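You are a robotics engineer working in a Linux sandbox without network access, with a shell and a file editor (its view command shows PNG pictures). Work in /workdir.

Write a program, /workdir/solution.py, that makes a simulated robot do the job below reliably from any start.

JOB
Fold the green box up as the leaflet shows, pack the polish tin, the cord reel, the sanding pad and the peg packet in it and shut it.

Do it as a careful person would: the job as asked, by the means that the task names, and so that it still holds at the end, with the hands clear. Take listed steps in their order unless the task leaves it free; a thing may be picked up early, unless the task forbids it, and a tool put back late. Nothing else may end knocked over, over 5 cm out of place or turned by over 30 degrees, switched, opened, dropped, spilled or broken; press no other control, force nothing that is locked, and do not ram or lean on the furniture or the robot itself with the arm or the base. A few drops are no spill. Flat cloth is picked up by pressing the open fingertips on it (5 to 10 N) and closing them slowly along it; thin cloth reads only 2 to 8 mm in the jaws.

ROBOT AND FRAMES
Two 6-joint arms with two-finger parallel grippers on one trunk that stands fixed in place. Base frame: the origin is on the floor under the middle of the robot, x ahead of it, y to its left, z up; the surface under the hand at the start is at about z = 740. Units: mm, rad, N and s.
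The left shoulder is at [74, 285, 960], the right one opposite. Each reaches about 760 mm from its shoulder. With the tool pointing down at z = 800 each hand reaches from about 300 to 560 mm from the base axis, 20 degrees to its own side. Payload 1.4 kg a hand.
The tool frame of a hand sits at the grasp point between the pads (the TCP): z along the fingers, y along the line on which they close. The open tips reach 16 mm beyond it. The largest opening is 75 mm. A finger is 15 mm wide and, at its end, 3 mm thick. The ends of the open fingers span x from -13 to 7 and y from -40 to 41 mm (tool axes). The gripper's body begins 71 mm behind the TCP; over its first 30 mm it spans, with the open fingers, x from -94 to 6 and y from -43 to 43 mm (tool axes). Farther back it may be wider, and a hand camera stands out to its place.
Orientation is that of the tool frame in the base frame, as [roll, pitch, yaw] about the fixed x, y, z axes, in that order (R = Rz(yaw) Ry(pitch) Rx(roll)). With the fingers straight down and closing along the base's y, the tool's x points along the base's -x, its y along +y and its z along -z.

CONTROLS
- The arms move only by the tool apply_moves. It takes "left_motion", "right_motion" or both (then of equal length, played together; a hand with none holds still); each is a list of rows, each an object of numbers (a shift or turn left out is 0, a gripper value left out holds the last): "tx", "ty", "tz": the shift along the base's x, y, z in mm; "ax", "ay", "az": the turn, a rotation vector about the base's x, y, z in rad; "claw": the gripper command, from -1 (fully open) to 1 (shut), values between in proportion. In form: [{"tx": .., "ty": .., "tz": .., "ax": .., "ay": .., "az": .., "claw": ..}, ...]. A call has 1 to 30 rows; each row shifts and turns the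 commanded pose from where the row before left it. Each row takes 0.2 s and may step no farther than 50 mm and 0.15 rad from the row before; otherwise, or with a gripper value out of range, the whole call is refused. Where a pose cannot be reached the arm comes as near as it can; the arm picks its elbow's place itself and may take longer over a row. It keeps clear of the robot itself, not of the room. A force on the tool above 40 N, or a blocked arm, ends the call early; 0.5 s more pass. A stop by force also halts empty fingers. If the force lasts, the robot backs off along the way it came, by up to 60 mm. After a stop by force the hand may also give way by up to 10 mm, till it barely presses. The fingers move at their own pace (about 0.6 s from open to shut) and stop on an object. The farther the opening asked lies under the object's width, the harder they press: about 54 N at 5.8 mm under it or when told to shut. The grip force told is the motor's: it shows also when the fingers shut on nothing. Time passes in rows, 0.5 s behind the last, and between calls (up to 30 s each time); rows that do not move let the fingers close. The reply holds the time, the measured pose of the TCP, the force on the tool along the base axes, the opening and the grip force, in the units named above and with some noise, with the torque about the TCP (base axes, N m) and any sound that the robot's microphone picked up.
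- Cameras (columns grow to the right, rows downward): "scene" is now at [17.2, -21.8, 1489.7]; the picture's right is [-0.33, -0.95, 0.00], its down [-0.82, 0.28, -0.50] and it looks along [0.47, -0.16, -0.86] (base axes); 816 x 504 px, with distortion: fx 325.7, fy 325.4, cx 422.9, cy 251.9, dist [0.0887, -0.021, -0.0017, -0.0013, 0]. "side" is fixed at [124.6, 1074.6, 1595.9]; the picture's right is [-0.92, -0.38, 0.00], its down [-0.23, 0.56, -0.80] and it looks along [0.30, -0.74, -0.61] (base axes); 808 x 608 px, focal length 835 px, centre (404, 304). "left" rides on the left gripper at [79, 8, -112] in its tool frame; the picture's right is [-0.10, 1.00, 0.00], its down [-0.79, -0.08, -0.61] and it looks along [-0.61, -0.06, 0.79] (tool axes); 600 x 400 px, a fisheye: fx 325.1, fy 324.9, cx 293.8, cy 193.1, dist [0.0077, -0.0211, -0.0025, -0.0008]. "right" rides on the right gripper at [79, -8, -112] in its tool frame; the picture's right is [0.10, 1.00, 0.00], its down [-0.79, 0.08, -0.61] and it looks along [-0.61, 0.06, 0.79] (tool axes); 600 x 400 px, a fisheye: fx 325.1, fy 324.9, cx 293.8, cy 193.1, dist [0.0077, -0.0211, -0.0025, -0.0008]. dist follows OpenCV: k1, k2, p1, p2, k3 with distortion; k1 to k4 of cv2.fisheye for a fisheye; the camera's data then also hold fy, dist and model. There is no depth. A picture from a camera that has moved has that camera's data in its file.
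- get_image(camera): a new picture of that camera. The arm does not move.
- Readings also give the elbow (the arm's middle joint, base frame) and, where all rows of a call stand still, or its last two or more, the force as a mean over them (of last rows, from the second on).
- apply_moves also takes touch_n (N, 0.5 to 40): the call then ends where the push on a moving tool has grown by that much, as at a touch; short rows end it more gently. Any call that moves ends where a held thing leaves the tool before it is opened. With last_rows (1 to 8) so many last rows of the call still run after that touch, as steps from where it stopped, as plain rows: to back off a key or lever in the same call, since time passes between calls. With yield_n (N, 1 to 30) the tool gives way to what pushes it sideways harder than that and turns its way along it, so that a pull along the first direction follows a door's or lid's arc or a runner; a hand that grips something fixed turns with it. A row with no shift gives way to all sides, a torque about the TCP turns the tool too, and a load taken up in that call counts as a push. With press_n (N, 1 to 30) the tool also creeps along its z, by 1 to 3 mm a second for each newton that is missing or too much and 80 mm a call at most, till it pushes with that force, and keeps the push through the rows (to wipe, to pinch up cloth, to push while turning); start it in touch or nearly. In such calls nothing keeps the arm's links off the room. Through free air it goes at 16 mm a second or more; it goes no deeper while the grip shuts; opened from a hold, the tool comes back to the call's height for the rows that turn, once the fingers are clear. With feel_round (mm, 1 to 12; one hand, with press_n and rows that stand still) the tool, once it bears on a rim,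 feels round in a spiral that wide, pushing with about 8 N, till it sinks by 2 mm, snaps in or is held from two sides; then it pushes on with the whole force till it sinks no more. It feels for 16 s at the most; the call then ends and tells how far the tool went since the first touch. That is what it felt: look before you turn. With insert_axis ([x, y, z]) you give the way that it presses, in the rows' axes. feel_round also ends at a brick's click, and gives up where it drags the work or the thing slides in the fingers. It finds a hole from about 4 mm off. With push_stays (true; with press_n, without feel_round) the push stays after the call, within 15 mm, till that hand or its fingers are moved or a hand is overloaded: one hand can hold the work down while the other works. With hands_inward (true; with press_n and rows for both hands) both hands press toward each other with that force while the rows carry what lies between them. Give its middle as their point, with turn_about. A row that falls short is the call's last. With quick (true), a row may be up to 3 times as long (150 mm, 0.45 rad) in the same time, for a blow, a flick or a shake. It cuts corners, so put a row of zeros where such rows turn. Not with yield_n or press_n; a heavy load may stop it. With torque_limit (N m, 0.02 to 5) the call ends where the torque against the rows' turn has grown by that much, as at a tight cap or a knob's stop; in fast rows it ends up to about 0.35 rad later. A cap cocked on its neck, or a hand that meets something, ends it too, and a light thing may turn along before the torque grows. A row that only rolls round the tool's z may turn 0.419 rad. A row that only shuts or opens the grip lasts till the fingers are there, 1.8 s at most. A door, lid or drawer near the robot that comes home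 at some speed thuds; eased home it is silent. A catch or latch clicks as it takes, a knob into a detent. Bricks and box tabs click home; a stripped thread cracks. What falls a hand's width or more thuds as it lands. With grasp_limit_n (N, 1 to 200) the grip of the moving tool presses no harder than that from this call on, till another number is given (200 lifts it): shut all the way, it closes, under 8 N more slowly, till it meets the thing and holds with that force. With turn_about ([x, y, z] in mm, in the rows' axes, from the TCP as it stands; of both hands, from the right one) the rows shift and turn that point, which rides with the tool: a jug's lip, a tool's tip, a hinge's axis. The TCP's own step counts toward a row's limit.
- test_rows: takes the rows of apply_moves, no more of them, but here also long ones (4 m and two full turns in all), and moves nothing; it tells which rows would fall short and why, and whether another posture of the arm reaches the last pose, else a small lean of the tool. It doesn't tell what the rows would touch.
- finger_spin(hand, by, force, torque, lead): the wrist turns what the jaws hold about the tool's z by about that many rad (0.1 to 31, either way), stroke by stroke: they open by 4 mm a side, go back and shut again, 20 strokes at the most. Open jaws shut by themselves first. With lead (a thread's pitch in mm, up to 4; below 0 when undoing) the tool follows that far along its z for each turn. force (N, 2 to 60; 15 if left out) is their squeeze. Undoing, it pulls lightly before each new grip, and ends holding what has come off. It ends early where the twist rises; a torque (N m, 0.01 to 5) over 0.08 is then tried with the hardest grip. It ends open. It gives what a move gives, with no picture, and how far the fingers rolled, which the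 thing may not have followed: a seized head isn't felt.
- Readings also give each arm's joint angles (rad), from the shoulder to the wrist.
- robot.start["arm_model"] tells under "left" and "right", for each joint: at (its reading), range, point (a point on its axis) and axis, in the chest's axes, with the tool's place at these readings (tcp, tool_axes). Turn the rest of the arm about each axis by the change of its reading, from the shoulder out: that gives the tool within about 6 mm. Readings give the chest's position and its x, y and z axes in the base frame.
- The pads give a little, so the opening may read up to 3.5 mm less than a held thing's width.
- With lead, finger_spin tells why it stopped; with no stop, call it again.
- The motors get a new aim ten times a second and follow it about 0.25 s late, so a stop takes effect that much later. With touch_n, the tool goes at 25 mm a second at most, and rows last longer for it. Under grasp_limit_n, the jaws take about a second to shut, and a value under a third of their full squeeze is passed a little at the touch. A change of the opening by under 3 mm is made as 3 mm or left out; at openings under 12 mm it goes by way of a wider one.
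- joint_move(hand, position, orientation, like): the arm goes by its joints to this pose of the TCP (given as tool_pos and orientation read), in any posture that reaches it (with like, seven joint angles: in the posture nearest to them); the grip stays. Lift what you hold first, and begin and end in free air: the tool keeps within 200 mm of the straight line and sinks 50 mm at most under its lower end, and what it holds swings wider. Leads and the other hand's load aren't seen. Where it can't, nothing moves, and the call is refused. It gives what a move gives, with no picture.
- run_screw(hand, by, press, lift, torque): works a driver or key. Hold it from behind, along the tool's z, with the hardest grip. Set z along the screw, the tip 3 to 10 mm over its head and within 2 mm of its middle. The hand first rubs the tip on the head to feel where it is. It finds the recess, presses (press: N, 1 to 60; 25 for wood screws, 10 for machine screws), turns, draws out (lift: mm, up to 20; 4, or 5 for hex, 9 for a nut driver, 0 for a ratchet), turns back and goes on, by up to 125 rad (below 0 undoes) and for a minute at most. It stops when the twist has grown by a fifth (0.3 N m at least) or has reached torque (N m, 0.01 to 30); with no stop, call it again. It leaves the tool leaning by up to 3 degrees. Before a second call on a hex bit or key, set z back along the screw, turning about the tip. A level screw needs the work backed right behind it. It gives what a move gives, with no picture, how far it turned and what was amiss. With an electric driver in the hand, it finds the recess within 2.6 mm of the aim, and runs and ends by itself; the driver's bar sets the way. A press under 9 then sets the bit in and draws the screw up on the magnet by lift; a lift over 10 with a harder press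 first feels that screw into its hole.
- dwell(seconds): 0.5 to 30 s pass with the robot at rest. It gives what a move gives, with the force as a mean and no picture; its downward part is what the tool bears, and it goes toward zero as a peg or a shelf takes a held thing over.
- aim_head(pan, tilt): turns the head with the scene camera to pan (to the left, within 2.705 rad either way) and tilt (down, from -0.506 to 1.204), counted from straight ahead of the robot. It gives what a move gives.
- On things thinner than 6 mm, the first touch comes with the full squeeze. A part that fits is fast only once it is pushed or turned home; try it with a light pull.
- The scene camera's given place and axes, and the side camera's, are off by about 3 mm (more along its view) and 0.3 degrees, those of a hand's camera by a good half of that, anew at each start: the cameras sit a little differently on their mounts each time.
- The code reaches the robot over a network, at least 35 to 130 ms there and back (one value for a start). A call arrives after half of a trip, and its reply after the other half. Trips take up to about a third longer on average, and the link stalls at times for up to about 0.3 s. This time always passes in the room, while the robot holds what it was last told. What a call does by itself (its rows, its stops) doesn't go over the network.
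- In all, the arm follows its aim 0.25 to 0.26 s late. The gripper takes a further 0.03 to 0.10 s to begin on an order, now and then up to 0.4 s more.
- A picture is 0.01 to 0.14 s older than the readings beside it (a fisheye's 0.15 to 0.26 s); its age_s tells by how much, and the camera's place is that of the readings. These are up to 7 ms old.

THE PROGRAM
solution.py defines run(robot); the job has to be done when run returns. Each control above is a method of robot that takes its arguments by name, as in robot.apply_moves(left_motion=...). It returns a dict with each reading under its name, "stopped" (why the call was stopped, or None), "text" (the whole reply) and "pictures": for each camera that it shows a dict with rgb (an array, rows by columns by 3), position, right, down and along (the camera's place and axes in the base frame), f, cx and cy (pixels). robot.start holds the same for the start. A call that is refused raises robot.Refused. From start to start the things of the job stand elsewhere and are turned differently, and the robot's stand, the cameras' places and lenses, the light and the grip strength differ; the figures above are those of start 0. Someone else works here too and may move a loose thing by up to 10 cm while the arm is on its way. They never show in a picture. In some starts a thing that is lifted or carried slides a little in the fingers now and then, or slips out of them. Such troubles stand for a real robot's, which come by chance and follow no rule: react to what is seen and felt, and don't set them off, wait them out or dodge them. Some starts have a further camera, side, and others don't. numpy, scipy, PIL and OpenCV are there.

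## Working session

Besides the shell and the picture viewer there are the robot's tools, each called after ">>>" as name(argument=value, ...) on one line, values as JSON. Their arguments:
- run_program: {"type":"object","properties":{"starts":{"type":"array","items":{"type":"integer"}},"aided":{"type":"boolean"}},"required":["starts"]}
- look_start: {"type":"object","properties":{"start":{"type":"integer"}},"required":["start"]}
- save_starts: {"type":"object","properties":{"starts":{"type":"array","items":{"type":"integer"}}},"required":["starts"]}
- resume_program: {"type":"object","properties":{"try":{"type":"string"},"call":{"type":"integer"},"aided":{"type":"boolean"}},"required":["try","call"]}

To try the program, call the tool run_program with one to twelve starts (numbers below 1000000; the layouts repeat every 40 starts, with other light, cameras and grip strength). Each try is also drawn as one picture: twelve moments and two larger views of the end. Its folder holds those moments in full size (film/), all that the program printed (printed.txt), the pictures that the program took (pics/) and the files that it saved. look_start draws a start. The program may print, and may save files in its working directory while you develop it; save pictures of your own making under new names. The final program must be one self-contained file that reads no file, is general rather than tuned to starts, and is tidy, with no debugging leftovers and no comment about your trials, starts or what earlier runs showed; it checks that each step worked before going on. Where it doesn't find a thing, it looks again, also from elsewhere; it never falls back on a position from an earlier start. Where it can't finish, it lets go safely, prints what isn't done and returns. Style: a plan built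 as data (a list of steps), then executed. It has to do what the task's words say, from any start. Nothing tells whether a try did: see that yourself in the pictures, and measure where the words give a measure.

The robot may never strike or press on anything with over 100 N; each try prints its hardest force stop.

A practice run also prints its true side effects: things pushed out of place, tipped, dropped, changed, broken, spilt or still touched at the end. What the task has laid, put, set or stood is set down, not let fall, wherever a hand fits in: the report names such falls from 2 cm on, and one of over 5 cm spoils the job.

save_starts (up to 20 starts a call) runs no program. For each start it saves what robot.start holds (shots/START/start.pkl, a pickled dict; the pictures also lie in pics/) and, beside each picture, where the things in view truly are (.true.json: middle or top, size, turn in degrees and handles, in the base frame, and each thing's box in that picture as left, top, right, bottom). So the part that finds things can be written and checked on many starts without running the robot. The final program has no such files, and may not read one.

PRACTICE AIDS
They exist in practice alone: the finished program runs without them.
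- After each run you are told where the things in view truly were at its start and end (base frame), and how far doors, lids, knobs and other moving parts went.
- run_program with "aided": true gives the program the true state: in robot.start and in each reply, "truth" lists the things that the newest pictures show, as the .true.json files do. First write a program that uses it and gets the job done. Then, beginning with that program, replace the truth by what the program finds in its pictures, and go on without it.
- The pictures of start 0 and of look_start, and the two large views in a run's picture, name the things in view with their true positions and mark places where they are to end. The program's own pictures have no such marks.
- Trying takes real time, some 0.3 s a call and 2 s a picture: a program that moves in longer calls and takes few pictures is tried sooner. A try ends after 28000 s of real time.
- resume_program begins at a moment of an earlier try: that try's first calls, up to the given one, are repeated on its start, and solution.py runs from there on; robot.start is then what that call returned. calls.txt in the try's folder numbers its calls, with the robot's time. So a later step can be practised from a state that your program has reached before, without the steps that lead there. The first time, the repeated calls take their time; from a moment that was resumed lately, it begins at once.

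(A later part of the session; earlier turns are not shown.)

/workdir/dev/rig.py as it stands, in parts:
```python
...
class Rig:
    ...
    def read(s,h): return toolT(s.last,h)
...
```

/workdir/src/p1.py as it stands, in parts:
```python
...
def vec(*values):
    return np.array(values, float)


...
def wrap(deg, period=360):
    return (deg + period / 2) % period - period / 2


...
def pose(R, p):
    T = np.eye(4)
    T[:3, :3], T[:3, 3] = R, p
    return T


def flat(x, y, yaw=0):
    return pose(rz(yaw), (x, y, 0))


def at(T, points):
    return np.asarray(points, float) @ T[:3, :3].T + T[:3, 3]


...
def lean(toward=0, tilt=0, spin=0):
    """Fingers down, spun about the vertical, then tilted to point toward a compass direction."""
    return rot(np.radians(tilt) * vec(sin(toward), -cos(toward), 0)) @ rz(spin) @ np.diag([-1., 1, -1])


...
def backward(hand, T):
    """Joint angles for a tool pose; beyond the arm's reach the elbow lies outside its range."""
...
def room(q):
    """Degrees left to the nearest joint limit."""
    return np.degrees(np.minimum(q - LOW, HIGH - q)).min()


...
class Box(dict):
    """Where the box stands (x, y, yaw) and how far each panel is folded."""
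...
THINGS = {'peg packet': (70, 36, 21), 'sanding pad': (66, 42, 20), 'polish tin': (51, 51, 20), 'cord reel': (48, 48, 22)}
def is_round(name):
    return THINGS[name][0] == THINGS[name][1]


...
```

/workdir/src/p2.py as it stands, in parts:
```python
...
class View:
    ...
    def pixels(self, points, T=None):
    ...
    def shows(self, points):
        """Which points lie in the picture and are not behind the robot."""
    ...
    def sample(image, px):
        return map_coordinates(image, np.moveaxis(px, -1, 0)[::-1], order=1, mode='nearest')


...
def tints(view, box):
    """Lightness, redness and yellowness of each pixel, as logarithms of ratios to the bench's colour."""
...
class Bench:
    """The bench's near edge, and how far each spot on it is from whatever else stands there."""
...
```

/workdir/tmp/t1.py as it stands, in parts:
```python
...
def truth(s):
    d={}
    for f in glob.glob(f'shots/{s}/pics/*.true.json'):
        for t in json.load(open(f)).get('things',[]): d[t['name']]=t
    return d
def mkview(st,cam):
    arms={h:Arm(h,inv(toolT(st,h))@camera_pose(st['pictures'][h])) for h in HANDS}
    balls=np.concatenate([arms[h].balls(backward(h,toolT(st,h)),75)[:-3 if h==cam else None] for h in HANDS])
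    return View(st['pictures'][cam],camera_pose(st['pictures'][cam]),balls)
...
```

```bash
cd /workdir; for e in 26 27 28 29 30 33 34 35 36 37 38 39 40 41; do echo "#### e$e"; cat dev/e$e.py; done; cat dev/mk.sh dev/o.sh dev/mont.py dev/cal8.py
```

```text
#### e26
def run(robot):
    g=Rig(robot,STATE); g.locate()
    sweep2(g,'right',g.B@flat(86.5,-25,180),lean(90,30,90),'right side'); g.mark('s')
    g.wait(10); g.look('scene')
#### e27
def run(robot):
    g=Rig(robot,STATE); g.locate()
    sweep2(g,'right',g.B@flat(-86.5,-25,0),lean(90,30,90),'left side'); g.mark('s')
    for su in (-1,1): ear(g,'right',su,-1,lean(90,35,90))
    away(g,'right'); away(g,'left'); g.locate(); g.mark('d')
    hold(g,'right',0,-45,lean(90,25,90),o=30)
    for su in (-1,1): ear(g,'left',su,1,lean(-90,35,-90))
    away(g,'left'); away(g,'right'); g.locate(); g.look('scene'); g.mark('e')
#### e28
def run(robot):
    g=Rig(robot,STATE); away(g,'right'); away(g,'left')
    for su in (1,-1):
        g.locate(); rel=holdside(g,'right',su); g.locate()
        ear(g,'left',su,1,lean(-90,35,-90)); away(g,'left'); rel()
    away(g,'right'); g.mark('d')
    for su in (1,-1):
        g.locate(); rel=holdside(g,'left',su); g.locate()
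        ear(g,'right',su,-1,lean(90,35,90)); away(g,'right'); rel()
    away(g,'left'); g.locate(); g.look('scene'); g.mark('e')
#### e29
def run(robot):
    g=Rig(robot,STATE); h='right'; g.locate(); g.hide=('left back ear','right back ear')
    W=pinchup(g,'right',g.B@flat(0,-141.4,90),47,'inner wall',-1,21); overroll(g,'right',W,-1,35); g.locate()
    rel=holdside(g,'left',-1,90,v=35); g.locate()
    front_up(g,'right',-1); g.mark('r'); g.locate()
    W=g.B@flat(0,-86.5,90); b=A(0,0,0)
    def go(*keys,**kw):
        nonlocal b
        b=servo(g,h,W,list(keys),b,step=8,**kw); k=keys[-1]; g.show(h,f'{k.p[[0,2]]} b={b} I={g.tip(h,W,k.tip*A(1,-1,1))}',W,k.tip); g.look(h); g.pic('left')
    g.go({h:pegO((-95,100),55,46)},W,step=40); sync(g,h)
    g.go({h:[pegO((-85,20),55,46),pegO((-45,24),55,46)]},W)
    go(pegO((-1,30),55,46,(5,0)),mask=(0,1,1)); g.mark('f')
    go(pegOI((-1,30),(30,56),(5,-3)),mask=(0,1,1),cap=10)
    go(pegOI((-1,28),(32,42),(4,-4)),mask=(0,1,1),cap=10)
    go(pegOI((-1,24),(28,30),(3,-4)),mask=(0,1,1),cap=10); g.mark('f2')
    go(pegOI((-1,20),(19,21),(2,-4)),mask=(0,1,1),cap=10)
    g.go({h:pegO((-1,18),0,9,(0,-5),n=5,clamp=True)},W,grasp_limit_n=30); g.show(h,'',W); g.look(h); g.mark('f3')
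#### e30
def run(robot):
    g=Rig(robot,STATE); h='right'; g.locate(); g.hide=('left back ear','right back ear')
    W=g.B@flat(-45,-86.5,90); b=A(0,0,0)
    def go(*keys,**kw):
        nonlocal b
        b=servo(g,h,W,list(keys),b,step=8,**kw); k=keys[-1]; g.show(h,f'{k.p[[0,2]]} b={b} I={g.tip(h,W,k.tip*A(1,-1,1))}',W,k.tip); g.look(h)
    g.go({h:pegO((-95,100),55,46)},W,step=40); sync(g,h)
    g.go({h:[pegO((-85,20),55,46),pegO((-45,24),55,46)]},W)
    go(pegO((-1,30),55,46,(5,0)),mask=(0,1,1))
    go(pegOI((-1,30),(30,56),(5,-3),pitch=-5),mask=(0,1,1),cap=10)
    go(pegOI((-1,28),(32,42),(4,-4),pitch=-12),mask=(0,1,1),cap=10)
    go(pegOI((-1,24),(28,30),(3,-4),pitch=-20),mask=(0,1,1),cap=10)
    go(pegOI((-1,22),(19,22),(2,-4),pitch=-28),mask=(0,1,1),cap=10)
    g.go({h:pegO((-1,20),0,9,(0,-8),n=5,clamp=True,pitch=-28)},W,grasp_limit_n=20); g.show(h,'',W); g.look(h); g.mark('f3')
    unside(g,'left',-1); g.locate(); g.look('left'); g.mark('u')
    R=lean(-90,22,-90); v=-82.5
    g.go({'left':K((55,v,110),R,0)},step=30); sync(g,'left'); g.go({'left':K((55,v,62),R,0)}); g.show('left'); g.look('left'); g.mark('t')
    g.go({h:pegO((-1,20),0,9,(0,-10),n=3,clamp=True,pitch=-28)},W,grasp_limit_n=8)
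    for F,z in ((5,56),(12,54),(20,52),(28,51),(34,50)):
        g.go({'left':K((55,v+1,z),R,0,F=(0,0,-F),n=4)}); g.show('left',str(F)); g.show(h,'',W); g.look('left')
    g.mark('p')
    g.go({'left':[K((55,v+1,54),R,0,n=5),K((55,v,110),R,0)]}); g.look('left')
    g.o[h]=10; g.go({h:[pegO((-15,20),0,36,n=4,pitch=-28),pegO((-15,90),0,36,pitch=-28)]},W); g.look('left'); g.mark('g')
#### e33
def run(robot):
    g=Rig(robot,STATE); h='right'; g.hide=('left back ear','right back ear'); W=g.B@flat(-45,-86.5,90)
    R=lean(-90,42,0); u=-25; L='left'
    g.go({L:[K((-40,110,130),lean(-90,30,-90)),K((u,40,90),R,0),K((u,-55,20),R,0)]},step=30); sync(g,L)
    g.go({L:[K((u,-65,10),R,0),K((u,-76,10),R,0,F=(0,-3,0),n=4)]}); g.show(L); g.look(L)
    g.go({L:[K((u,-76,5,),R,0,F=(0,-4,-4),n=3),K((u,-76,5,),R,0,F=(0,-4,-12),n=3)]}); g.show(L); g.look(L); g.mark('t')
    g.o[h]=9; g.go({h:[pegO((-3,20),0,20,n=4,pitch=-28)]},W); g.look(L); g.show(h,'',W)
    g.go({h:[pegO((-7,20),0,20,n=2,pitch=-28),pegO((-7,70),0,20,pitch=-28)]},W); g.look(L); g.mark('t2')
    def P(x,z,F=0,**k): return K((x,0,z),lean(0,10,-90),0,F=(F*.1,0,-F),**k)
    g.go({h:P(2,70,n=5)},W); sync(g,h)
    for F,z in ((5,54),(12,53),(20,52),(28,51),(34,50)):
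        g.go({h:P(3,z,F,n=4)},W); g.show(h,str(F),W); g.look(L)
    g.mark('p')
    g.go({h:[P(3,54,n=5),P(-20,110)]},W); g.look(L)
    g.go({L:[K((u,-74,6),R,0,n=3),K((u,-40,40),R,0),K((u,0,100),R,0)]}); g.look(L); g.mark('g')
#### e34
def run(robot):
    g=Rig(robot,STATE); h='right'; g.hide=('left back ear','right back ear'); W=g.B@flat(-45,-86.5,90)
    R=lean(-90,42,0); u=-25; L='left'
    def P(x,z,F=0,**k): return K((x,0,z),lean(0,10,-90),0,F=(F*.1,0,-F),**k)
    g.go({h:P(9,70,n=5)},W); sync(g,h); g.go({h:P(9,60,n=3)},W); g.pic(h)
    for F,z in ((5,54),(12,53),(20,52),(28,51),(34,50)):
        g.go({h:P(9,z,F,n=4)},W); g.show(h,str(F),W); g.look(L)
    g.mark('p'); g.pic(h)
    g.go({h:[P(9,54,n=5),P(-20,110)]},W); g.look(L)
    g.go({L:[K((u,-74,6),R,0,n=3),K((u,-40,40),R,0),K((u,0,100),R,0)]}); g.look(L); g.mark('g')
#### e35
def run(robot):
    g=Rig(robot,STATE); L='left'; g.hide=('left back ear','right back ear','left front ear','right front ear','left side','right side','front wall','wall top','inner wall')
    g.go({'right':K((0,-200,130),DOWN)},step=40); g.go({L:K((-40,330,170),DOWN)},step=40); g.locate()
    for nm,W,side,Ln in (('right lid wing',flat(82,230,180),1,40),('left lid wing',flat(-82,230,0),-1,40),('lid flap',flat(0,297.5,-90),1,39)):
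        W=pinchup(g,L,g.B@W,Ln,nm,side,24); overroll(g,L,W,side,30); unpinch(g,L,W,side); g.locate(); g.look(L,'rest')
    g.mark('c')
    g.go({'right':K((0,0,130),lean(90,30,90),30)},step=40)
    hold(g,'right',0,152,lean(90,38,90),N=18,o=40); g.locate()
    sweep3(g,L,g.B@flat(82,250,180),lean(-90,25,-90),'right lid wing')
    sweep3(g,L,g.B@flat(-82,250,0),lean(-90,25,-90),'left lid wing'); g.mark('w')
#### e36
def run(robot):
    g=Rig(robot,STATE); L='left'; Rr='right'; g.hide=('left front ear','right front ear','left side','right side','front wall','wall top','inner wall')
    rise(g,Rr); g.locate(); hold(g,Rr,0,-50,lean(90,35,90),N=18,o=40); g.locate()
    rise(g,L)
    for su in (1,-1): ear(g,L,su,1,lean(-90,35,-90),90,165,a0=68)
    g.mark('e'); W=g.B@flat(0,86.5,-90)
    def C(t,tilt,o=3,r=8,dx=0,**k):
        P=lidpt(t,t,163); s=np.radians(90+tilt); return K((P[0]-r*np.cos(s)+dx,15,P[1]+r*np.sin(s)),lean(180,tilt,90)@ry(-38),o,tip=(3,0,16),**k)
    g.go({L:C(0,0,44,90,-8)},W,step=40); sync(g,L); g.go({L:[C(0,0,44,8,-6),C(0,0,14,8,-2,n=3),C(0,0,n=5,clamp=True)]},W,grasp_limit_n=200); g.o[L]=3; g.look(L)
    g.go({L:[C(t,tl,clamp=True) for t,tl in ((10,0),(20,0),(30,0),(40,5),(50,14),(60,23),(70,32),(78,38))]},W,step=15); g.wait(2); g.look('scene','up'); g.show(L,'',W)
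    g.go({L:[C(t,tl,clamp=True) for t,tl in ((65,30),(55,22),(45,15))]+[C(45,15,40,n=4),C(45,15,40,60)]},W,step=15); g.look('scene','rest'); g.mark('a')
    def Q(b,t,l,tilt,o,off=3,F=0,**k): 
        tt=np.radians(t); return tipk(lidpt(b,t,l,off),tilt,o,F=F*A(np.sin(tt),np.cos(tt)),**k)
    g.go({L:[tipk((-230,250),20,0),tipk((-250,120),58,0),Q(30,25,150,58,0,off=10)]},W,step=30); sync(g,L); g.look('scene','behind')
    for b,t in ((45,50),(62,75),(75,95)):
        g.go({L:[Q(b-7,t-10,145,58,0,F=.5),Q(b,t,145,58,0,F=.5)]},W,step=15); g.look('scene',f'{b} {t}')
    g.go({L:[Q(80,95,90,55,0,F=1),Q(88,95,42,55,0,F=1.5),Q(88,95,42,55,50,F=1.5,n=5)]},W,step=15); g.look('scene','low'); g.mark('b')
    g.go({L:[Q(90,110,42,55,50,F=2)]},W,step=8); g.look('scene','110')
    T,tip=g.key[Rr]; g.go({Rr:[K((0,-50,8),lean(90,35,90),40,tip=(5,0,16),n=3),K((0,-80,75),lean(90,35,90),0),K((0,-120,75),lean(90,35,0),0),K((0,-110,30),lean(90,35,0),0),K((0,-91,30),lean(90,35,0),0)]}); g.look('scene','brace')
    for t in (125,140,150,160):
        O=A(-1.4,34); I=lidpt(90,t,42,1.5); tt=np.radians(t)
        k=Q(90,t,42,55,50,F=2.5,n=3) if t<130 else pegOI(O,I,2.5*A(np.sin(tt),np.cos(tt)),side=1,n=3)
        g.go({L:k},W,step=8); g.look('scene',str(t)); g.show(L,'',W,k.tip)
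    g.pic(L); g.pic(Rr); g.pic('side'); g.mark('c')
#### e37
def run(robot):
    g=Rig(robot,STATE); L='left'; Rr='right'; g.hide=('left front ear','right front ear','left side','right side','front wall','wall top','inner wall')
    W=g.B@flat(0,86.5,-90)
    def Q(b,t,l,tilt,o,off=3,F=0,**k): 
        tt=np.radians(t); return tipk(lidpt(b,t,l,off),tilt,o,F=F*A(np.sin(tt),np.cos(tt)),**k)
    rows=g.rows(L,[tipk((-230,250),20,0),tipk((-250,120),58,0),Q(30,25,150,58,0,off=10)],W,30,.12)
    for i in range(0,len(rows),2):
        r=g.call('apply_moves',left_motion=rows[i:i+2]); g.p(i,g.tip(L,W),r['left_wrist_force'],r['left_opening'],'|',g.tip(Rr),r['right_wrist_force'],r['right_opening'],r['right_joint angles'])
    g.look('scene'); g.pic('side')
#### e38
def run(robot):
    g=Rig(robot,STATE); L='left'; Rr='right'; g.hide=('left front ear','right front ear','left side','right side','front wall','wall top','inner wall')
    rise(g,Rr); g.go({L:K((-40,330,150),DOWN)},step=40); g.go({Rr:K((-100,-330,150),DOWN,75)},step=40); g.locate()
    for nm,u,v,sp in (('polish tin',38,-30,0),('sanding pad',32,36,-25),('peg packet',-32,-36,78),('cord reel',-40,30,0)):
        carry(g,Rr,nm,at(g.B,u,v,0),sp,4,3); g.go({Rr:K((-100,-250,150),DOWN)},step=40); g.locate()
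    for nm in ('polish tin','sanding pad','peg packet','cord reel'): g.p(nm,at(inv(g.B),*g.truth[nm]['centre']),g.truth[nm]['yaw'])
    g.mark('p'); pinchwall(g,Rr,-1,-45); g.locate()
    W=g.B@flat(0,86.5,-90)
    def C(t,tilt,o=3,r=8,dx=0,**k):
        P=lidpt(t,t,163); s=np.radians(90+tilt); return K((P[0]-r*np.cos(s)+dx,15,P[1]+r*np.sin(s)),lean(180,tilt,90)@ry(-38),o,tip=(3,0,16),**k)
    g.go({L:C(0,0,44,90,-8)},W,step=40); sync(g,L); g.go({L:[C(0,0,44,8,-6),C(0,0,14,8,-2,n=3),C(0,0,n=5,clamp=True)]},W,grasp_limit_n=200); g.o[L]=3; g.look(L)
    g.go({L:[C(t,tl,clamp=True) for t,tl in ((10,0),(20,0),(30,0),(40,5),(50,14),(60,23),(70,32),(78,38))]},W,step=15); g.wait(2); g.look('scene','up'); g.show(L,'',W)
    g.go({L:[C(t,tl,clamp=True) for t,tl in ((65,30),(55,22),(45,15))]+[C(45,15,40,n=4),C(45,15,40,60)]},W,step=15); g.look('scene','rest'); g.mark('a')
    def Q(b,t,l,tilt,o,off=3,F=0,**k): 
        tt=np.radians(t); return tipk(lidpt(b,t,l,off),tilt,o,F=F*A(np.sin(tt),np.cos(tt)),**k)
    g.go({L:[tipk((-230,250),20,0),tipk((-270,120),58,0),tipk((-250,55),58,0)]},W,step=30); sync(g,L); g.go({L:tipk((-170,55),58,0)},W); g.look('scene','behind')
    for b,t in ((45,50),(62,75),(75,95)):
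        g.go({L:[Q(b-7,t-10,145,58,0,F=.5),Q(b,t,145,58,0,F=.5)]},W,step=15); g.look('scene',f'{b} {t}')
    g.go({L:[Q(80,95,90,55,0,F=1),Q(88,95,42,55,0,F=1.5),Q(88,95,42,55,50,F=1.5,n=5)]},W,step=15); g.look('scene','low'); g.mark('b')
    for t in (110,125,140,150):
        O=A(-1.4,34); I=lidpt(90,t,42,1.5); tt=np.radians(t)
        k=Q(90,t,42,55,50,F=2.5,n=3) if t<130 else pegOI(O,I,2.5*A(np.sin(tt),np.cos(tt)),side=1,n=3)
        g.go({L:k},W,step=8); g.look('scene',str(t)); g.show(L,'',W,k.tip)
    g.pic(L); g.pic(Rr); g.pic('side'); g.mark('c')
#### e39
def run(robot):
    g=Rig(robot,STATE); L='left'; Rr='right'; g.hide=('left front ear','right front ear','left side','right side','front wall','wall top','inner wall')
    for nm,u,v,sp in (('sanding pad',32,36,-25),('cord reel',-40,30,0)):
        g.go({Rr:K((0,-250,150),DOWN)},step=40)
        carry(g,Rr,nm,at(g.B,u,v,0),sp,4,3); g.go({Rr:K((-50,-250,150),DOWN)},step=40); g.locate()
    for nm in ('polish tin','sanding pad','peg packet','cord reel'): g.p(nm,at(inv(g.B),*g.truth[nm]['centre']),g.truth[nm]['yaw'])
    g.mark('p')
    W=g.B@flat(0,86.5,-90)
    g.go({Rr:fk2((200,80),50,0)},W,step=40); sync(g,Rr); g.go({Rr:[fk2((190,25),50,0),fk2((176,25),50,0,n=3)]},W)
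    def C(t,tilt,o=3,r=8,dx=0,**k):
        P=lidpt(t,t,163); s=np.radians(90+tilt); return K((P[0]-r*np.cos(s)+dx,15,P[1]+r*np.sin(s)),lean(180,tilt,90)@ry(-38),o,tip=(3,0,16),**k)
    g.go({L:C(0,0,44,90,-8)},W,step=40); sync(g,L); g.go({L:[C(0,0,44,8,-6),C(0,0,14,8,-2,n=3),C(0,0,n=5,clamp=True)]},W,grasp_limit_n=200); g.o[L]=3; g.look(L)
    g.go({L:[C(t,tl,clamp=True) for t,tl in ((10,0),(20,0),(30,0),(40,5),(50,14),(60,23),(70,32),(78,38))]},W,step=15); g.wait(2); g.look('scene','up'); g.show(L,'',W)
    g.go({L:[C(t,tl,clamp=True) for t,tl in ((65,30),(55,22),(45,15))]+[C(45,15,40,n=4),C(45,15,40,60)]},W,step=15); g.look('scene','rest'); g.mark('a')
    def Q(b,t,l,tilt,o,off=3,F=0,**k): 
        tt=np.radians(t); return tipk(lidpt(b,t,l,off),tilt,o,F=F*A(np.sin(tt),np.cos(tt)),**k)
    g.go({L:[tipk((-230,250),20,0),tipk((-270,120),58,0),tipk((-250,55),58,0)]},W,step=30); sync(g,L); g.go({L:tipk((-170,55),58,0)},W); g.look('scene','behind')
    for b,t in ((45,50),(68,75),(85,95)):
        g.go({L:[Q(b-7,t-10,145,58,0,F=.5),Q(b,t,145,58,0,F=.5)]},W,step=15); g.look('scene',f'{b} {t}')
    g.go({L:[Q(88,95,90,55,0,F=1),Q(90,95,55,55,0,F=1.5),Q(90,95,55,55,60,F=1.5,n=5)]},W,step=15); g.look('scene','low'); g.mark('b')
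    for t in (110,125,140,150,158):
        O=A(-4,32); I=lidpt(90,t,55,1.5); tt=np.radians(t)
        k=Q(90,t,55,55,60,F=2.5,n=3) if t<130 else pegOI(O,I,2.5*A(np.sin(tt),np.cos(tt)),side=1,n=3)
        g.go({L:k},W,step=8); g.look('scene',str(t)); g.show(L,'',W,k.tip)
    g.mark('c')
    g.go({Rr:[fk2((190,25),50,0),fk2((225,70),58,0),fk2((215,135),58,50),fk2((140,135),58,50)]},W); sync(g,Rr)
    for U,o in (((140,115),50),((142,100),50),((144,92),40),((145,90),30),((145,82),29),((146,77),28)):
        g.go({Rr:fk2(U,58,o,F=(-2*(o<45),-1),n=3)},W,step=8); g.look('scene',f'{U} {o}'); g.show(Rr,'',W,fk2(U,58,o,-1).tip); g.pic(Rr)
    g.mark('d')
    g.go({Rr:[fk2((160,100),58,30),fk2((150,100),20,0)]},W); g.look('scene','off')
    for z,F in ((65,1),(56,3),(52,8)):
        g.go({Rr:fk2((148,z),20,0,F=(0,-F),n=3)},W,step=8); g.look('scene',f'{z}'); g.show(Rr,'',W)
    g.wait(3); g.mark('e')
    g.go({Rr:fk2((160,120),20,0)},W); g.go({L:[pegOI(A(-24,52),I+A(-20,20),side=1),pegOI(A(-54,102),I+A(-50,70),side=1)]},W); g.look('scene','free'); g.pic(Rr); g.wait(20); g.look('scene'); g.pic('side')
#### e40
def run(robot):
    g=Rig(robot,STATE); L='left'; Rr='right'; g.hide=('left front ear','right front ear','left side','right side','front wall','wall top','inner wall')
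    g.locate(); W=g.B@flat(0,86.5,-90); I=lidpt(90,158,55,1.5)
    def P(x,z,F=(0,0),o=30,**k): return fk2((x,z),58,o,-1,F,**k)
    g.go({Rr:[fk2((190,25),50,0),P(225,70),P(215,135),P(187,123)]},W); sync(g,Rr)
    for x,z,F in ((170,102,(0,0)),(164,94,(-2,-1)),(157,84,(-5,-1)),(159,68,(-5,-1)),(160.5,56,(-5,-1))):
        g.go({Rr:P(x,z,F,n=3)},W,step=8); g.look('scene',f'{x} {z}'); g.show(Rr,'',W,P(x,z).tip); g.pic(Rr)
    g.mark('d')
    g.go({Rr:[P(175,64,n=3),P(190,100),fk2((150,100),20,0)]},W); g.look('scene','off'); g.pic(Rr)
    for z,F in ((65,1),(56,3),(52,8)):
        g.go({Rr:fk2((148,z),20,0,F=(0,-F),n=3)},W,step=8); g.look('scene',f'{z}'); g.show(Rr,'',W)
    g.wait(3); g.mark('e')
    g.go({Rr:fk2((160,120),20,0)},W); g.go({L:[pegOI(A(-24,52),I+A(-20,20),side=1),pegOI(A(-54,102),I+A(-50,70),side=1)]},W); g.look('scene','free'); g.pic(Rr); g.wait(20); g.look('scene'); g.pic('side')
#### e41
def run(robot):
    g=Rig(robot,STATE); L='left'; Rr='right'; g.hide=('left front ear','right front ear','left side','right side','front wall','wall top','inner wall')
    g.locate(); W=g.B@flat(0,86.5,-90); I=lidpt(90,158,55,1.5)
    def P(x,z,F=(0,0),o=30,**k): return fk2((x,z),58,o,-1,F,**k)
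    for x,z,F,o in ((160,56,(-3,-3),23),(161,56,(-2,-4),16)):
        g.go({Rr:P(x,z,F,o,n=4)},W,step=8); g.look('scene',f'{x} {z}'); g.show(Rr,'',W,P(x,z,o=o).tip); g.pic(Rr)
    g.mark('d')
    g.go({Rr:[P(175,64,o=16,n=3),P(190,100,o=16),fk2((150,100),20,0)]},W); g.look('scene','off'); g.pic(Rr)
    for z,F in ((65,1),(56,3),(52,8),(52,14)):
        g.go({Rr:fk2((148,z),20,0,F=(0,-F),n=3)},W,step=8); g.look('scene',f'{z}'); g.show(Rr,'',W)
    g.wait(3); g.mark('e')
    g.go({Rr:fk2((160,120),20,0)},W); g.go({L:[pegOI(A(-24,52),I+A(-20,20),side=1),pegOI(A(-54,102),I+A(-50,70),side=1)]},W); g.look('scene','free'); g.pic(Rr); g.wait(20); g.look('scene'); g.pic('side')
#!/bin/bash
# mk.sh eN [run mark]
cd /workdir; sed -n '1,$p' dev/vis0.py > solution.py; cat dev/rig.py dev/cal8.py dev/prim.py dev/$1.py >> solution.py
if [ -n "$2" ]; then f=$(ls runs/$2*/mark_$3.txt); echo "STATE=$(cat $f)" >> solution.py; ls -d runs/$2*; cut -c1-12 $f; fi
python3 -m py_compile solution.py
#!/bin/bash
cd /workdir; d=$(ls -d runs/* | tail -1); cat $d/out.txt | sed 's,front ear,fe,g;s,back ear,be,g;s,left ,L,g;s,right ,R,g' | cut -c1-220; grep -A12 Traceback $d/printed.txt
import sys,cv2,numpy as np,glob,os
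# usage: mont.py run cols width pattern...   -> tmp/m.png
run=sys.argv[1]; cols=int(sys.argv[2]); w=int(sys.argv[3])
d=sorted(glob.glob('runs/*'))[-1] if run=='.' else sorted(glob.glob(f'runs/{run}*'))[0]
fs=[]
for p in sys.argv[4:]:
    fs+=sorted(glob.glob(f'{d}/{p}.png' if '/' in p else f'{d}/pics/{p}.png'))
ims=[]
for f in fs:
    im=cv2.imread(f); h=int(w*2/3)
    k=min(w/im.shape[1],h/im.shape[0]); im=cv2.resize(im,None,fx=k,fy=k,interpolation=cv2.INTER_AREA if k<1 else cv2.INTER_CUBIC)
    o=np.zeros((h,w,3),np.uint8); o[:im.shape[0],:im.shape[1]]=im[:h,:w]
    cv2.putText(o,os.path.basename(f)[:-4],(3,16),0,0.55,(0,0,255),2); ims.append(o)
while len(ims)%cols: ims.append(np.zeros_like(ims[0]))
cv2.imwrite('tmp/m.png',np.vstack([np.hstack(ims[i:i+cols]) for i in range(0,len(ims),cols)]))
CAL8 = {'left': [-1.58, 1.54, -1.07, -14.53, -4.27, 17.45, -17.01, 4.98, 2.27, 0.46, -1.85, 0.29, 0.13, 1.32, -0.53], 'right': [-0.97, 2.96, 3.11, -6.43, -5.31, -1.72, -0.9, -0.87, 7.33, -0.58, -3.29, -0.02, -2.29, -0.68, -0.28]}

MODEL={'left': {'at': [0.86778, 0.49148, 0.0, 1.31772, 1.34321, 1.57411, 0.86516], 'range': [[-2.58309, 3.01942], [-1.53589, 2.05949], [0.0, 0.0], [0.03491, 3.05433], [-1.53589, 1.53589], [0.03491, 3.10669], [-2.05949, 2.05949]], 'point': [[60.0, 300.0, -40.9], [72.9, 284.7, 0.0], [72.9, 284.7, 0.0], [153.5, 189.7, 232.7], [316.5, -2.8, 233.2], [341.6, -32.3, 158.7], [315.9, -1.8, 123.9]], 'axis': [[0.0, 0.0, -1.0], [0.7629, 0.6465, 0.0], [0.0, 0.0, 0.0], [0.7629, 0.6465, 0.0], [0.7629, 0.6465, 0.0], [0.6465, -0.7629, -0.0109], [0.0045, -0.0105, 0.9999]], 'slides': [False, False, False, False, False, False, False], 'tcp': [271.3, -0.3, -6.9], 'tool_axes': [[-1.0, 0.0026, 0.0045], [0.0026, 0.9999, 0.0104], [-0.0045, 0.0105, -0.9999]]}, 'right': {'at': [-0.11746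, -0.03002, 0.0, 1.84377, 1.33046, 1.56608, -0.12287], 'range': [[-2.58309, 3.01942], [-1.53589, 2.05949], [0.0, 0.0], [0.03491, 3.05433], [-1.53589, 1.53589], [0.03491, 3.10669], [-2.05949, 2.05949]], 'point': [[60.0, -300.0, -40.9], [79.9, -302.3, 0.0], [79.9, -302.3, 0.0], [72.0, -301.4, 263.9], [322.5, -331.0, 263.2], [361.5, -335.6, 189.1], [322.2, -330.8, 153.9]], 'axis': [[0.0, 0.0, 1.0], [0.1172, 0.9931, 0.0], [0.0, 0.0, 0.0], [0.1172, 0.9931, 0.0], [0.1172, 0.9931, 0.0], [-0.9931, 0.1172, 0.0027], [-0.0021, 0.005, -1.0]], 'slides': [False, False, False, False, False, False, False], 'tcp': [277.9, -330.4, 23.0], 'tool_axes': [[-1.0, -0.0053, 0.0021], [-0.0053, 1.0, 0.005], [-0.0021, 0.005, -1.0]]}}
```

```bash
cd /workdir; cat tmp/t1.py; cat tmp/t2.py; cat tmp/cal5.py
```

```text
import json,glob,pickle,time
exec(open('src/p1.py').read()); exec(open('src/p2.py').read())
np.set_printoptions(precision=2,suppress=True,linewidth=200)
def toolT(r,h): return pose(Rotation.from_euler('xyz',r[h+'_orientation']).as_matrix(),r[h+'_tool_pos'])
def truth(s):
    d={}
    for f in glob.glob(f'shots/{s}/pics/*.true.json'):
        for t in json.load(open(f)).get('things',[]): d[t['name']]=t
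    return d
def mkview(st,cam):
    arms={h:Arm(h,inv(toolT(st,h))@camera_pose(st['pictures'][h])) for h in HANDS}
    balls=np.concatenate([arms[h].balls(backward(h,toolT(st,h)),75)[:-3 if h==cam else None] for h in HANDS])
    return View(st['pictures'][cam],camera_pose(st['pictures'][cam]),balls)
def draw(view,box):
    im=view.picture['rgb'][...,::-1].copy(); im=cv2.resize(im,None,fx=2,fy=2,interpolation=cv2.INTER_CUBIC)
    i,p,w,s,_=visible_edges(view,box)
    for q,k in zip(view.pixels(box.place(i,p)),s): cv2.circle(im,tuple(np.round((q+.25)*2).astype(int).tolist()),1,(255,0,0) if k else (0,0,255),-1)
    return im
exec(open('/workdir/tmp/t1.py').read())
ims=[]; R={n:[] for n in THINGS}
for s in range(40):
    st=pickle.load(open(f'shots/{s}/start.pkl','rb')); tr=truth(s); t=tr['green box']; v=mkview(st,'scene'); t0=time.time()
    b=Box(x=t['centre'][0],y=t['centre'][1],yaw=t['yaw']); be=Bench(v,b)
    im=be.top.spread(v.rgb).astype(np.uint8)[...,::-1].copy(); im[be.free==0]=(im[be.free==0]*(1,.4,.4)); im[be.on&~np.roll(be.on,1,0)]=(0,0,255)
    for n in THINGS:
        r=search_thing(n,v,b,(140,800),(-480,200),lambda top:(top.points[...,0]>be.edge(top.points[...,1]))&(be.clearance(top.points)>0))
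        if n in tr:
            c=tr[n]['centre']; vis=v.shows(footprint(n,c[0],c[1],tr[n]['yaw'])+(0,0,760)).mean()
            R[n].append((s,vis,r[0],r[1]-c[0],r[2]-c[1],0 if is_round(n) else wrap(r[3]-tr[n]['yaw'],180)))
    im=im[::-1,::-1].copy(); cv2.putText(im,f'{s} {be.line[0]:.0f}',(3,16),0,0.6,(0,0,255),2); ims.append(cv2.resize(im,None,fx=.62,fy=.62,interpolation=cv2.INTER_AREA))
print(time.time()-t0)
for n,r in R.items():
    r=np.array(r); g=r[r[:,1]==1]; print(n,len(g)); print(np.percentile(g[:,2:],[0,10,50,90,100],axis=0).T); print(r[(r[:,1]>.7)&(np.abs(r[:,3:]).max(1)>14)]); print('hidden',r[r[:,1]<.2][:,2])
cv2.imwrite('tmp/a.png',np.vstack([np.hstack(ims[i:i+8]) for i in range(0,40,8)]))
exec(open('tmp/cal3.py').read().split("for run in")[0])
D=pickle.load(open(f'tmp/004_start8.pkl','rb')); out={}
for h in ['left','right']:
    M=np.linalg.inv(toolT(st,h))@camT(st['pictures'][h])
    arm=Arm(D['model'][h]); ds=[d for d in D['pics'] if d['cam']==h and d['rms']<0.6 and np.sqrt(np.diag(d['C']))[:3].max()<4]
    if h=='left': ds=ds[1:]
    m=np.isin(names,['dq','bt','br','tt'])
    def errs(y):
        x=np.zeros(len(names)); x[m]=y; W=[]
        for d in ds:
            T=model(arm,d['q'],x,M); e=np.r_[T[:3,3]-d['T'][:3,3],200*logr(T[:3,:3]@d['T'][:3,:3].T)]
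            W.append(np.linalg.solve(np.linalg.cholesky(d['C']*0.5+np.eye(6)*.09),e))
        return np.array(W)
    s=least_squares(lambda y:np.r_[errs(y).ravel(),y/np.r_[[20]*9,[3]*3,[2]*3]],np.zeros(m.sum()),loss='soft_l1')
    out[h]=s.x.round(2).tolist()
print('CAL8 =',out)
```

View /workdir/start0/pics/000_scene.png

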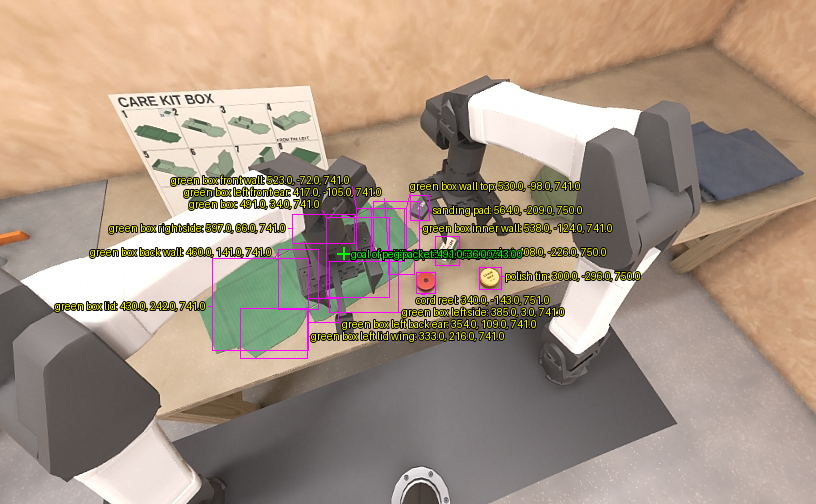

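View /workdir/start0/pics/000_side.png

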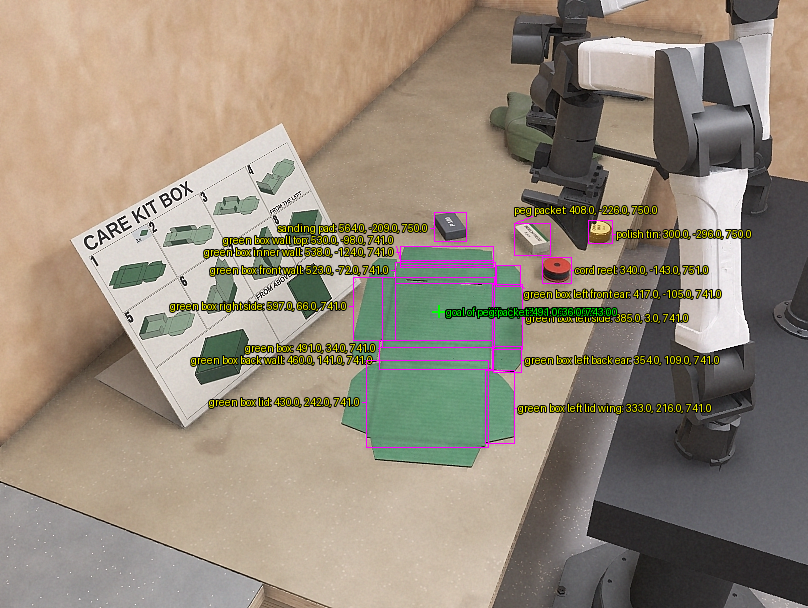

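```bash
cd /workdir; cat > tmp/t3.py <<'E'
exec(open('/workdir/tmp/t1.py').read())
def grasps(name,c,yaw,h):
    out=[]
    spins=range(-120,121,15) if is_round(name) else [wrap(yaw,180)+k for k in(-180,0,180)]
    for sp in spins:
        for p in (0,20,-20,35,-35,50,-50):
            R=lean(sp,p,sp); T=pose(R,vec(c[0],c[1],748)-R@(0,0,13)); T2=T.copy(); T2[2,3]+=60
            if min(room(backward(h,T)),room(backward(h,T2)))>6: out.append((abs(p),sp,p))
    return min(out) if out else None
for s in range(40):
    tr=truth(s); t=tr['green box']; st=pickle.load(open(f'shots/{s}/start.pkl','rb')); b=Box(x=t['centre'][0],y=t['centre'][1],yaw=t['yaw'])
    be=Bench(mkview(st,'scene'),b)
    line=f"{s:2d} e{be.line[0]:.0f} box {b['x']:.0f},{b['y']:.0f},{b['yaw']:.0f} |"
    for n in THINGS:
        if n not in tr: line+=' ?'; continue
        c=tr[n]['centre']; g=grasps(n,c,tr[n]['yaw'],'right'); gl=grasps(n,c,tr[n]['yaw'],'left')
        line+=f" {n.split()[1][:3]} {c[0]:.0f},{c[1]:.0f}"+('' if is_round(n) else f",{wrap(tr[n]['yaw'],180):.0f}")+(f" R{g[2]}" if g else f" L{gl[2]}" if gl else ' XX')
    print(line)
print([k for k in truth(24)])
E
python3 tmp/t3.py
```

```text
 0 e236 box 491,34,16 | pac 408,-226,-45 R0 pad 564,-209,-50 R-20 tin 300,-296 R0 ree 340,-143 R0
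 1 e288 box 478,145,33 | pac 729,-161,31 R50 pad 407,-238,80 R0 tin 526,-293 R0 ree 496,-125 R0
 2 e196 box 372,109,8 | pac 335,-171,76 R0 pad 585,-111,72 R35 tin 258,-118 R0 ree 398,-295 R0
 3 e188 box 389,83,12 | pac 473,-190,-31 R0 pad 358,-189,-75 R0 tin 288,-312 R0 ree 212,-73 R0
 4 e292 box 446,99,24 | pac 492,-350,-21 R0 pad 558,-149,-65 R0 tin 434,-201 R0 ree 648,-217 R35
 5 e188 box 301,270,-10 | pac 385,-195,-68 R0 pad 286,9,-18 R0 tin 435,-77 R0 ree 338,-93 R0
 6 e192 box 383,77,28 | pac 334,-245,69 R0 pad 416,-280,69 R0 tin 250,-130 R0 ree 215,-272 R0
 7 e284 box 526,235,20 | pac 648,-225,85 XX pad 579,-75,-37 R-20 tin 445,-45 R0 ree 365,-15 R0
 8 e192 box 384,-27,3 | pac 245,-227,78 R0 pad 291,-368,-25 R0 tin 382,-286 R0 ree 547,-278 R0
 9 e196 box 405,184,17 | pac 470,-259,-71 R0 pad 291,-177,2 R0 tin 364,-248 R0 ree 383,-131 R0
10 e244 box 390,202,34 | pac 385,-238,-59 R0 pad 536,-206,29 R20 tin 468,-122 R0 ree 533,-21 R-20
11 e240 box 435,162,-2 | pac 391,-188,-38 R0 pad 294,-196,88 R0 tin 428,-104 R0 ree 600,-43 R35
12 e244 box 495,210,29 | pac 341,-93,-48 R0 pad 299,9,-77 R0 tin 511,-243 R0 ree 519,-69 R0
13 e236 box 482,62,2 | pac 326,-269,-68 R0 pad 426,-243,26 R0 tin 298,-70 R0 ree 610,-256 R-20
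14 e236 box 474,129,31 | pac 528,-224,-6 R0 pad 486,-306,13 R0 tin 400,-182 R0 ree 389,-372 R0
15 e284 box 478,325,21 | pac 535,-100,-87 R0 pad 378,-162,45 R0 tin 581,-259 R0 ree 482,-4 R0
16 e192 box 333,174,-13 | pac 615,-132,7 R35 pad 490,-65,-12 R20 tin 330,-79 R0 ree 392,-190 R0
17 e236 box 425,162,-24 | pac 544,-187,48 R20 pad 441,-312,-73 R0 tin 452,-180 R0 ree 330,-320 R0
18 e236 box 381,133,-23 | pac 643,-27,-64 XX pad 508,-84,9 R20 tin 529,-254 R0 ree 353,-264 R0
19 e284 box 510,169,41 | pac 644,-217,66 R50 pad 503,-72,33 R20 tin 374,-257 R0 ree 411,-99 R0
20 e200 box 374,291,47 | pac 578,-79,5 R20 pad 308,-111,19 R0 tin 316,-255 R0 ree 410,-4 R0
21 e196 box 374,194,6 | pac 566,-244,46 R20 pad 504,-109,75 R0 tin 371,-110 R0 ree 430,-260 R0
22 e236 box 458,135,-16 | pac 628,-36,-8 R50 pad 562,-139,-56 R0 tin 439,-268 R0 ree 326,-139 R0
23 e196 box 405,167,-6 | pac 494,-102,12 R0 pad 424,-213,-57 R0 tin 316,-235 R0 ree 295,-102 R0
24 e192 box 472,317,171 | pac 487,-91,75 R0 pad 314,-87,-56 R0 tin 256,90 R0 ree 423,-244 R0
25 e280 box 522,272,-172 | pac 494,-270,31 R0 pad 414,-86,44 R0 tin 540,-179 R0 ree 428,-191 R0
26 e184 box 325,241,9 | pac 341,-133,-73 R0 pad 450,1,50 R20 tin 221,-61 R0 ree 309,-4 R0
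27 e284 box 488,97,-153 | pac 583,-299,-57 R20 pad 380,-162,-72 R0 tin 382,-263 R0 ree 390,-346 R0
28 e324 box 491,173,3 | pac 692,-67,-75 XX pad 600,-211,0 R20 tin 475,-63 R0 ree 475,-148 R0
29 e240 box 487,184,20 | pac 538,-221,27 R20 pad 551,-136,-15 R20 tin 384,-160 R0 ree 373,-311 R0
30 e284 box 479,206,7 | pac 405,-64,-78 R0 pad 593,-200,-36 R20 tin 424,-168 R0 ree 422,-314 R0
31 e236 box 394,139,6 | pac 436,-174,-60 R0 pad 668,-77,2 R50 tin 342,-131 R0 ree 561,-57 R-20
32 e200 box 475,267,-4 | pac 295,-20,-66 R0 pad 372,-14,-86 R0 tin 404,-124 R0 ree 577,-147 R-20
33 e284 box 513,72,27 | pac 648,-152,32 R35 pad 458,-376,30 R0 tin 441,-151 R0 ree 567,-348 R0
34 e196 box 386,184,-8 | pac 562,-327,-74 R0 pad 347,-160,81 R0 tin 491,-195 R0 ree 385,-249 R0
35 e196 box 418,223,-11 | pac 400,-39,-90 R0 pad 490,-70,8 R20 tin 318,-3 R0 ree 444,-160 R0
36 e192 box 410,110,-28 | pac 383,-360,81 R0 pad 450,-139,-75 R0 tin 219,-70 R0 ree 252,-342 R0
37 e244 box 383,223,-23 | pac 390,-97,14 R0 pad 526,-156,37 R20 tin 478,-340 R0 ree 303,-109 R0
38 e240 box 524,33,2 | pac 417,-248,25 R0 pad 431,-362,85 R0 tin 320,-62 R0 ree 386,-144 R0
39 e192 box 402,172,-5 | pac 387,-98,-23 R0 pad 296,-217,24 R0 tin 504,-36 R0 ree 474,-122 R0
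['green box', 'polish tin', 'green box inside', 'cord reel', 'sanding pad', 'peg packet', 'green box right back ear', 'green box lid flap', 'green box right side', 'green box right lid wing', 'green box back wall', 'green box lid', 'green box right front ear', 'green box front wall', 'green box left lid wing', 'green box left back ear']
```

```bash
cd /workdir; cat runs/*/out.txt | grep -a 'SHORT/STOP' | sed 's/[0-9.]\+/N/g' | sort | uniq -c | sort -rn | head; cat runs/*/out.txt | grep -a 'TEXT' | sed 's/[0-9.]\+/N/g' | sort | uniq -c | sort -rn | head -20; ls runs/060*; ls runs/060*/pics | head; head -c 600 runs/060*/printed.txt; tail -3 runs/060*/calls.txt; cat dev/e4.py | head -30; ls -la --time-style=full-iso runs/052*/pics | sed -n '4p;$p'
```

```text
     15    SHORT/STOP None
      7    SHORT/STOP stopped in row N (right hand): the held thing left the tool; the commanded pose is now the measured one
      3    SHORT/STOP stopped in row N (left hand): the force on the tool passed its limit at N N (the readings are from after the stop); the commanded pose is now the measured one
      2    SHORT/STOP stopped in row N (right hand): the force on the tool passed its limit at N N (the readings are from after the stop); the commanded pose is now the measured one
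      2    SHORT/STOP stopped in row N (right hand): the arm was blocked (hand on something outside); the commanded pose is now the measured one
      2    SHORT/STOP stopped in row N (left hand): the arm was blocked; the commanded pose is now the measured one
     34   [N] TEXT stops so far: N
     17   [N] TEXT left hand out of reach, approached as far as the arm can: row N (row N: the arm would meet the other arm; short by N mm and N rad)
     16   [N] TEXT left hand out of reach, approached as far as the arm can: row N (row N: the arm would meet the robot's body; short by N mm and N rad)
      7   [N] TEXT stopped in row N (right hand): the held thing left the tool; the commanded pose is now the measured one
      3   [N] TEXT stopped in row N (right hand): the arm was blocked (hand on something outside); the commanded pose is now the measured one
      3   [N] TEXT stopped in row N (left hand): the force on the tool passed its limit at N N (the readings are from after the stop); the commanded pose is now the measured one
      3   [N] TEXT right hand out of reach, approached as far as the arm can: row N (row N: the arm would meet the robot's body; short by N mm and N rad)
      3   [N] TEXT right hand out of reach, approached as far as the arm can: row N (row N: the arm would meet the other arm; short by N mm and N rad)
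      2   [N] TEXT the right forearm leant on something, up to N N
      2   [N] TEXT stopped in row N (right hand): the force on the tool passed its limit at N N (the readings are from after the stop); the commanded pose is now the measured one
      2   [N] TEXT stopped in row N (left hand): the arm was blocked; the commanded pose is now the measured one
      1   [N] TEXT heard: click, click
calls.txt
film
film.png
mark_d.txt
mark_e.txt
out.txt
pics
printed.txt
solution.py
666_right.json
666_right.png
667_scene.json
667_scene.png
669_scene.json
669_scene.png
670_right.json
670_right.png
672_scene.json
672_scene.png
623 1081.9 s dwell
624 1081.9 s get_image
625 1082.0 s get_image
def run(robot):
    g=CRig(robot,CAL8,boxT(384,-27,2.8))
    Rr=lean(90,30,90)
    Rl=lean(0,0,0)
    g.p(g.cmd)
    r=g.to(left=((-160,30,60),Rl,1),right=((20,-50,60),Rr,1),step=40); g.show('right'); g.p(r['text']); g.p(g.cmd, Rot.from_matrix(g.cmd['right'][1]).as_euler('xyz')*57.3)
    r=g.wait(1); g.show('right')
    g.cmd['right']=g.pose('right')
    r=g.to(right=((20,-50,60),Rr,1),step=40); g.show('right'); g.p(r['text'])
-rw-r--r-- 1 agent agent    274 1970-01-01 00:00:00.000000000 +0000 386_left.json
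-rw-r--r-- 1 agent agent 321449 1970-01-01 00:00:00.000000000 +0000 404_left.png
```

```bash
cd /workdir; cat > tmp/t4.py <<'E'
exec(open('/workdir/tmp/t1.py').read())
S={n:[] for n in THINGS}; tiles=[]
for s in range(40):
    st=pickle.load(open(f'shots/{s}/start.pkl','rb')); tr=truth(s); t=tr['green box']
    b=Box(x=t['centre'][0],y=t['centre'][1],yaw=t['yaw'])
    for cam in('scene',):
        v=mkview(st,cam); T=tints(v,b)
        for n in THINGS:
            c=tr[n]['centre']; P=at(flat(c[0],c[1],tr[n]['yaw']),[(a,bb,740+THINGS[n][2]) for a in np.linspace(-.35,.35,7)*THINGS[n][0] for bb in np.linspace(-.3,.3,5)*THINGS[n][1]])
            if v.shows(P).all():
                px=v.pixels(P); S[n].append([np.percentile(v.sample(x,px),q) for x in T for q in(15,50,85)])
                if n in('sanding pad','peg packet','polish tin') and len([1 for x in tiles if x[0]==n])<12:
                    m=px.mean(0).astype(int); tiles.append((n,cv2.resize(st['pictures'][cam]['rgb'][m[1]-20:m[1]+20,m[0]-20:m[0]+20,::-1].copy(),None,fx=2.5,fy=2.5,interpolation=cv2.INTER_CUBIC)))
for n in S: print(n,len(S[n])); print(np.percentile(S[n],[0,10,50,90,100],axis=0))
cv2.imwrite('tmp/a.png',np.vstack([np.hstack([x[1] for x in tiles if x[0]==n]) for n in ('sanding pad','peg packet','polish tin')]))
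E
python3 tmp/t4.py
```

```text
peg packet 29
[[-0.25  0.06  0.2  -0.38 -0.11 -0.08 -0.14 -0.13 -0.12]
 [-0.16  0.15  0.24 -0.32 -0.08 -0.07 -0.13 -0.12 -0.09]
 [ 0.09  0.23  0.32 -0.18 -0.07 -0.06 -0.1  -0.1   0.01]
 [ 0.22  0.33  0.38 -0.11 -0.06 -0.05 -0.08 -0.08  0.08]
 [ 0.24  0.34  0.4  -0.08 -0.05 -0.04 -0.07 -0.05  0.11]]
sanding pad 35
[[-0.57 -0.49 -0.27 -0.12 -0.11 -0.11 -0.23 -0.22 -0.21]
 [-0.51 -0.44 -0.23 -0.11 -0.11 -0.1  -0.22 -0.21 -0.2 ]
 [-0.34 -0.3  -0.14 -0.1  -0.09 -0.08 -0.21 -0.2  -0.18]
 [-0.26 -0.23 -0.08 -0.09 -0.08 -0.07 -0.2  -0.19 -0.16]
 [-0.19 -0.17  0.02 -0.08 -0.07 -0.06 -0.19 -0.18 -0.13]]
polish tin 33
[[-0.14  0.14  0.2  -0.07 -0.05 -0.01  0.13  0.15  0.18]
 [ 0.    0.16  0.23 -0.05 -0.03 -0.01  0.15  0.18  0.2 ]
 [ 0.08  0.23  0.29 -0.02 -0.    0.02  0.21  0.22  0.27]
 [ 0.16  0.29  0.34  0.01  0.02  0.05  0.25  0.27  0.31]
 [ 0.21  0.37  0.4   0.02  0.03  0.07  0.28  0.29  0.33]]
cord reel 36
[[-0.85 -0.81 -0.73  0.42  0.53  0.62 -0.12 -0.1  -0.07]
 [-0.77 -0.73 -0.67  0.51  0.62  0.69 -0.08 -0.06 -0.03]
 [-0.65 -0.59 -0.53  0.57  0.7   0.76 -0.04 -0.02 -0.  ]
 [-0.55 -0.48 -0.38  0.64  0.77  0.82 -0.02  0.    0.02]
 [-0.49 -0.42 -0.33  0.74  0.81  0.85 -0.01  0.02  0.03]]
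```

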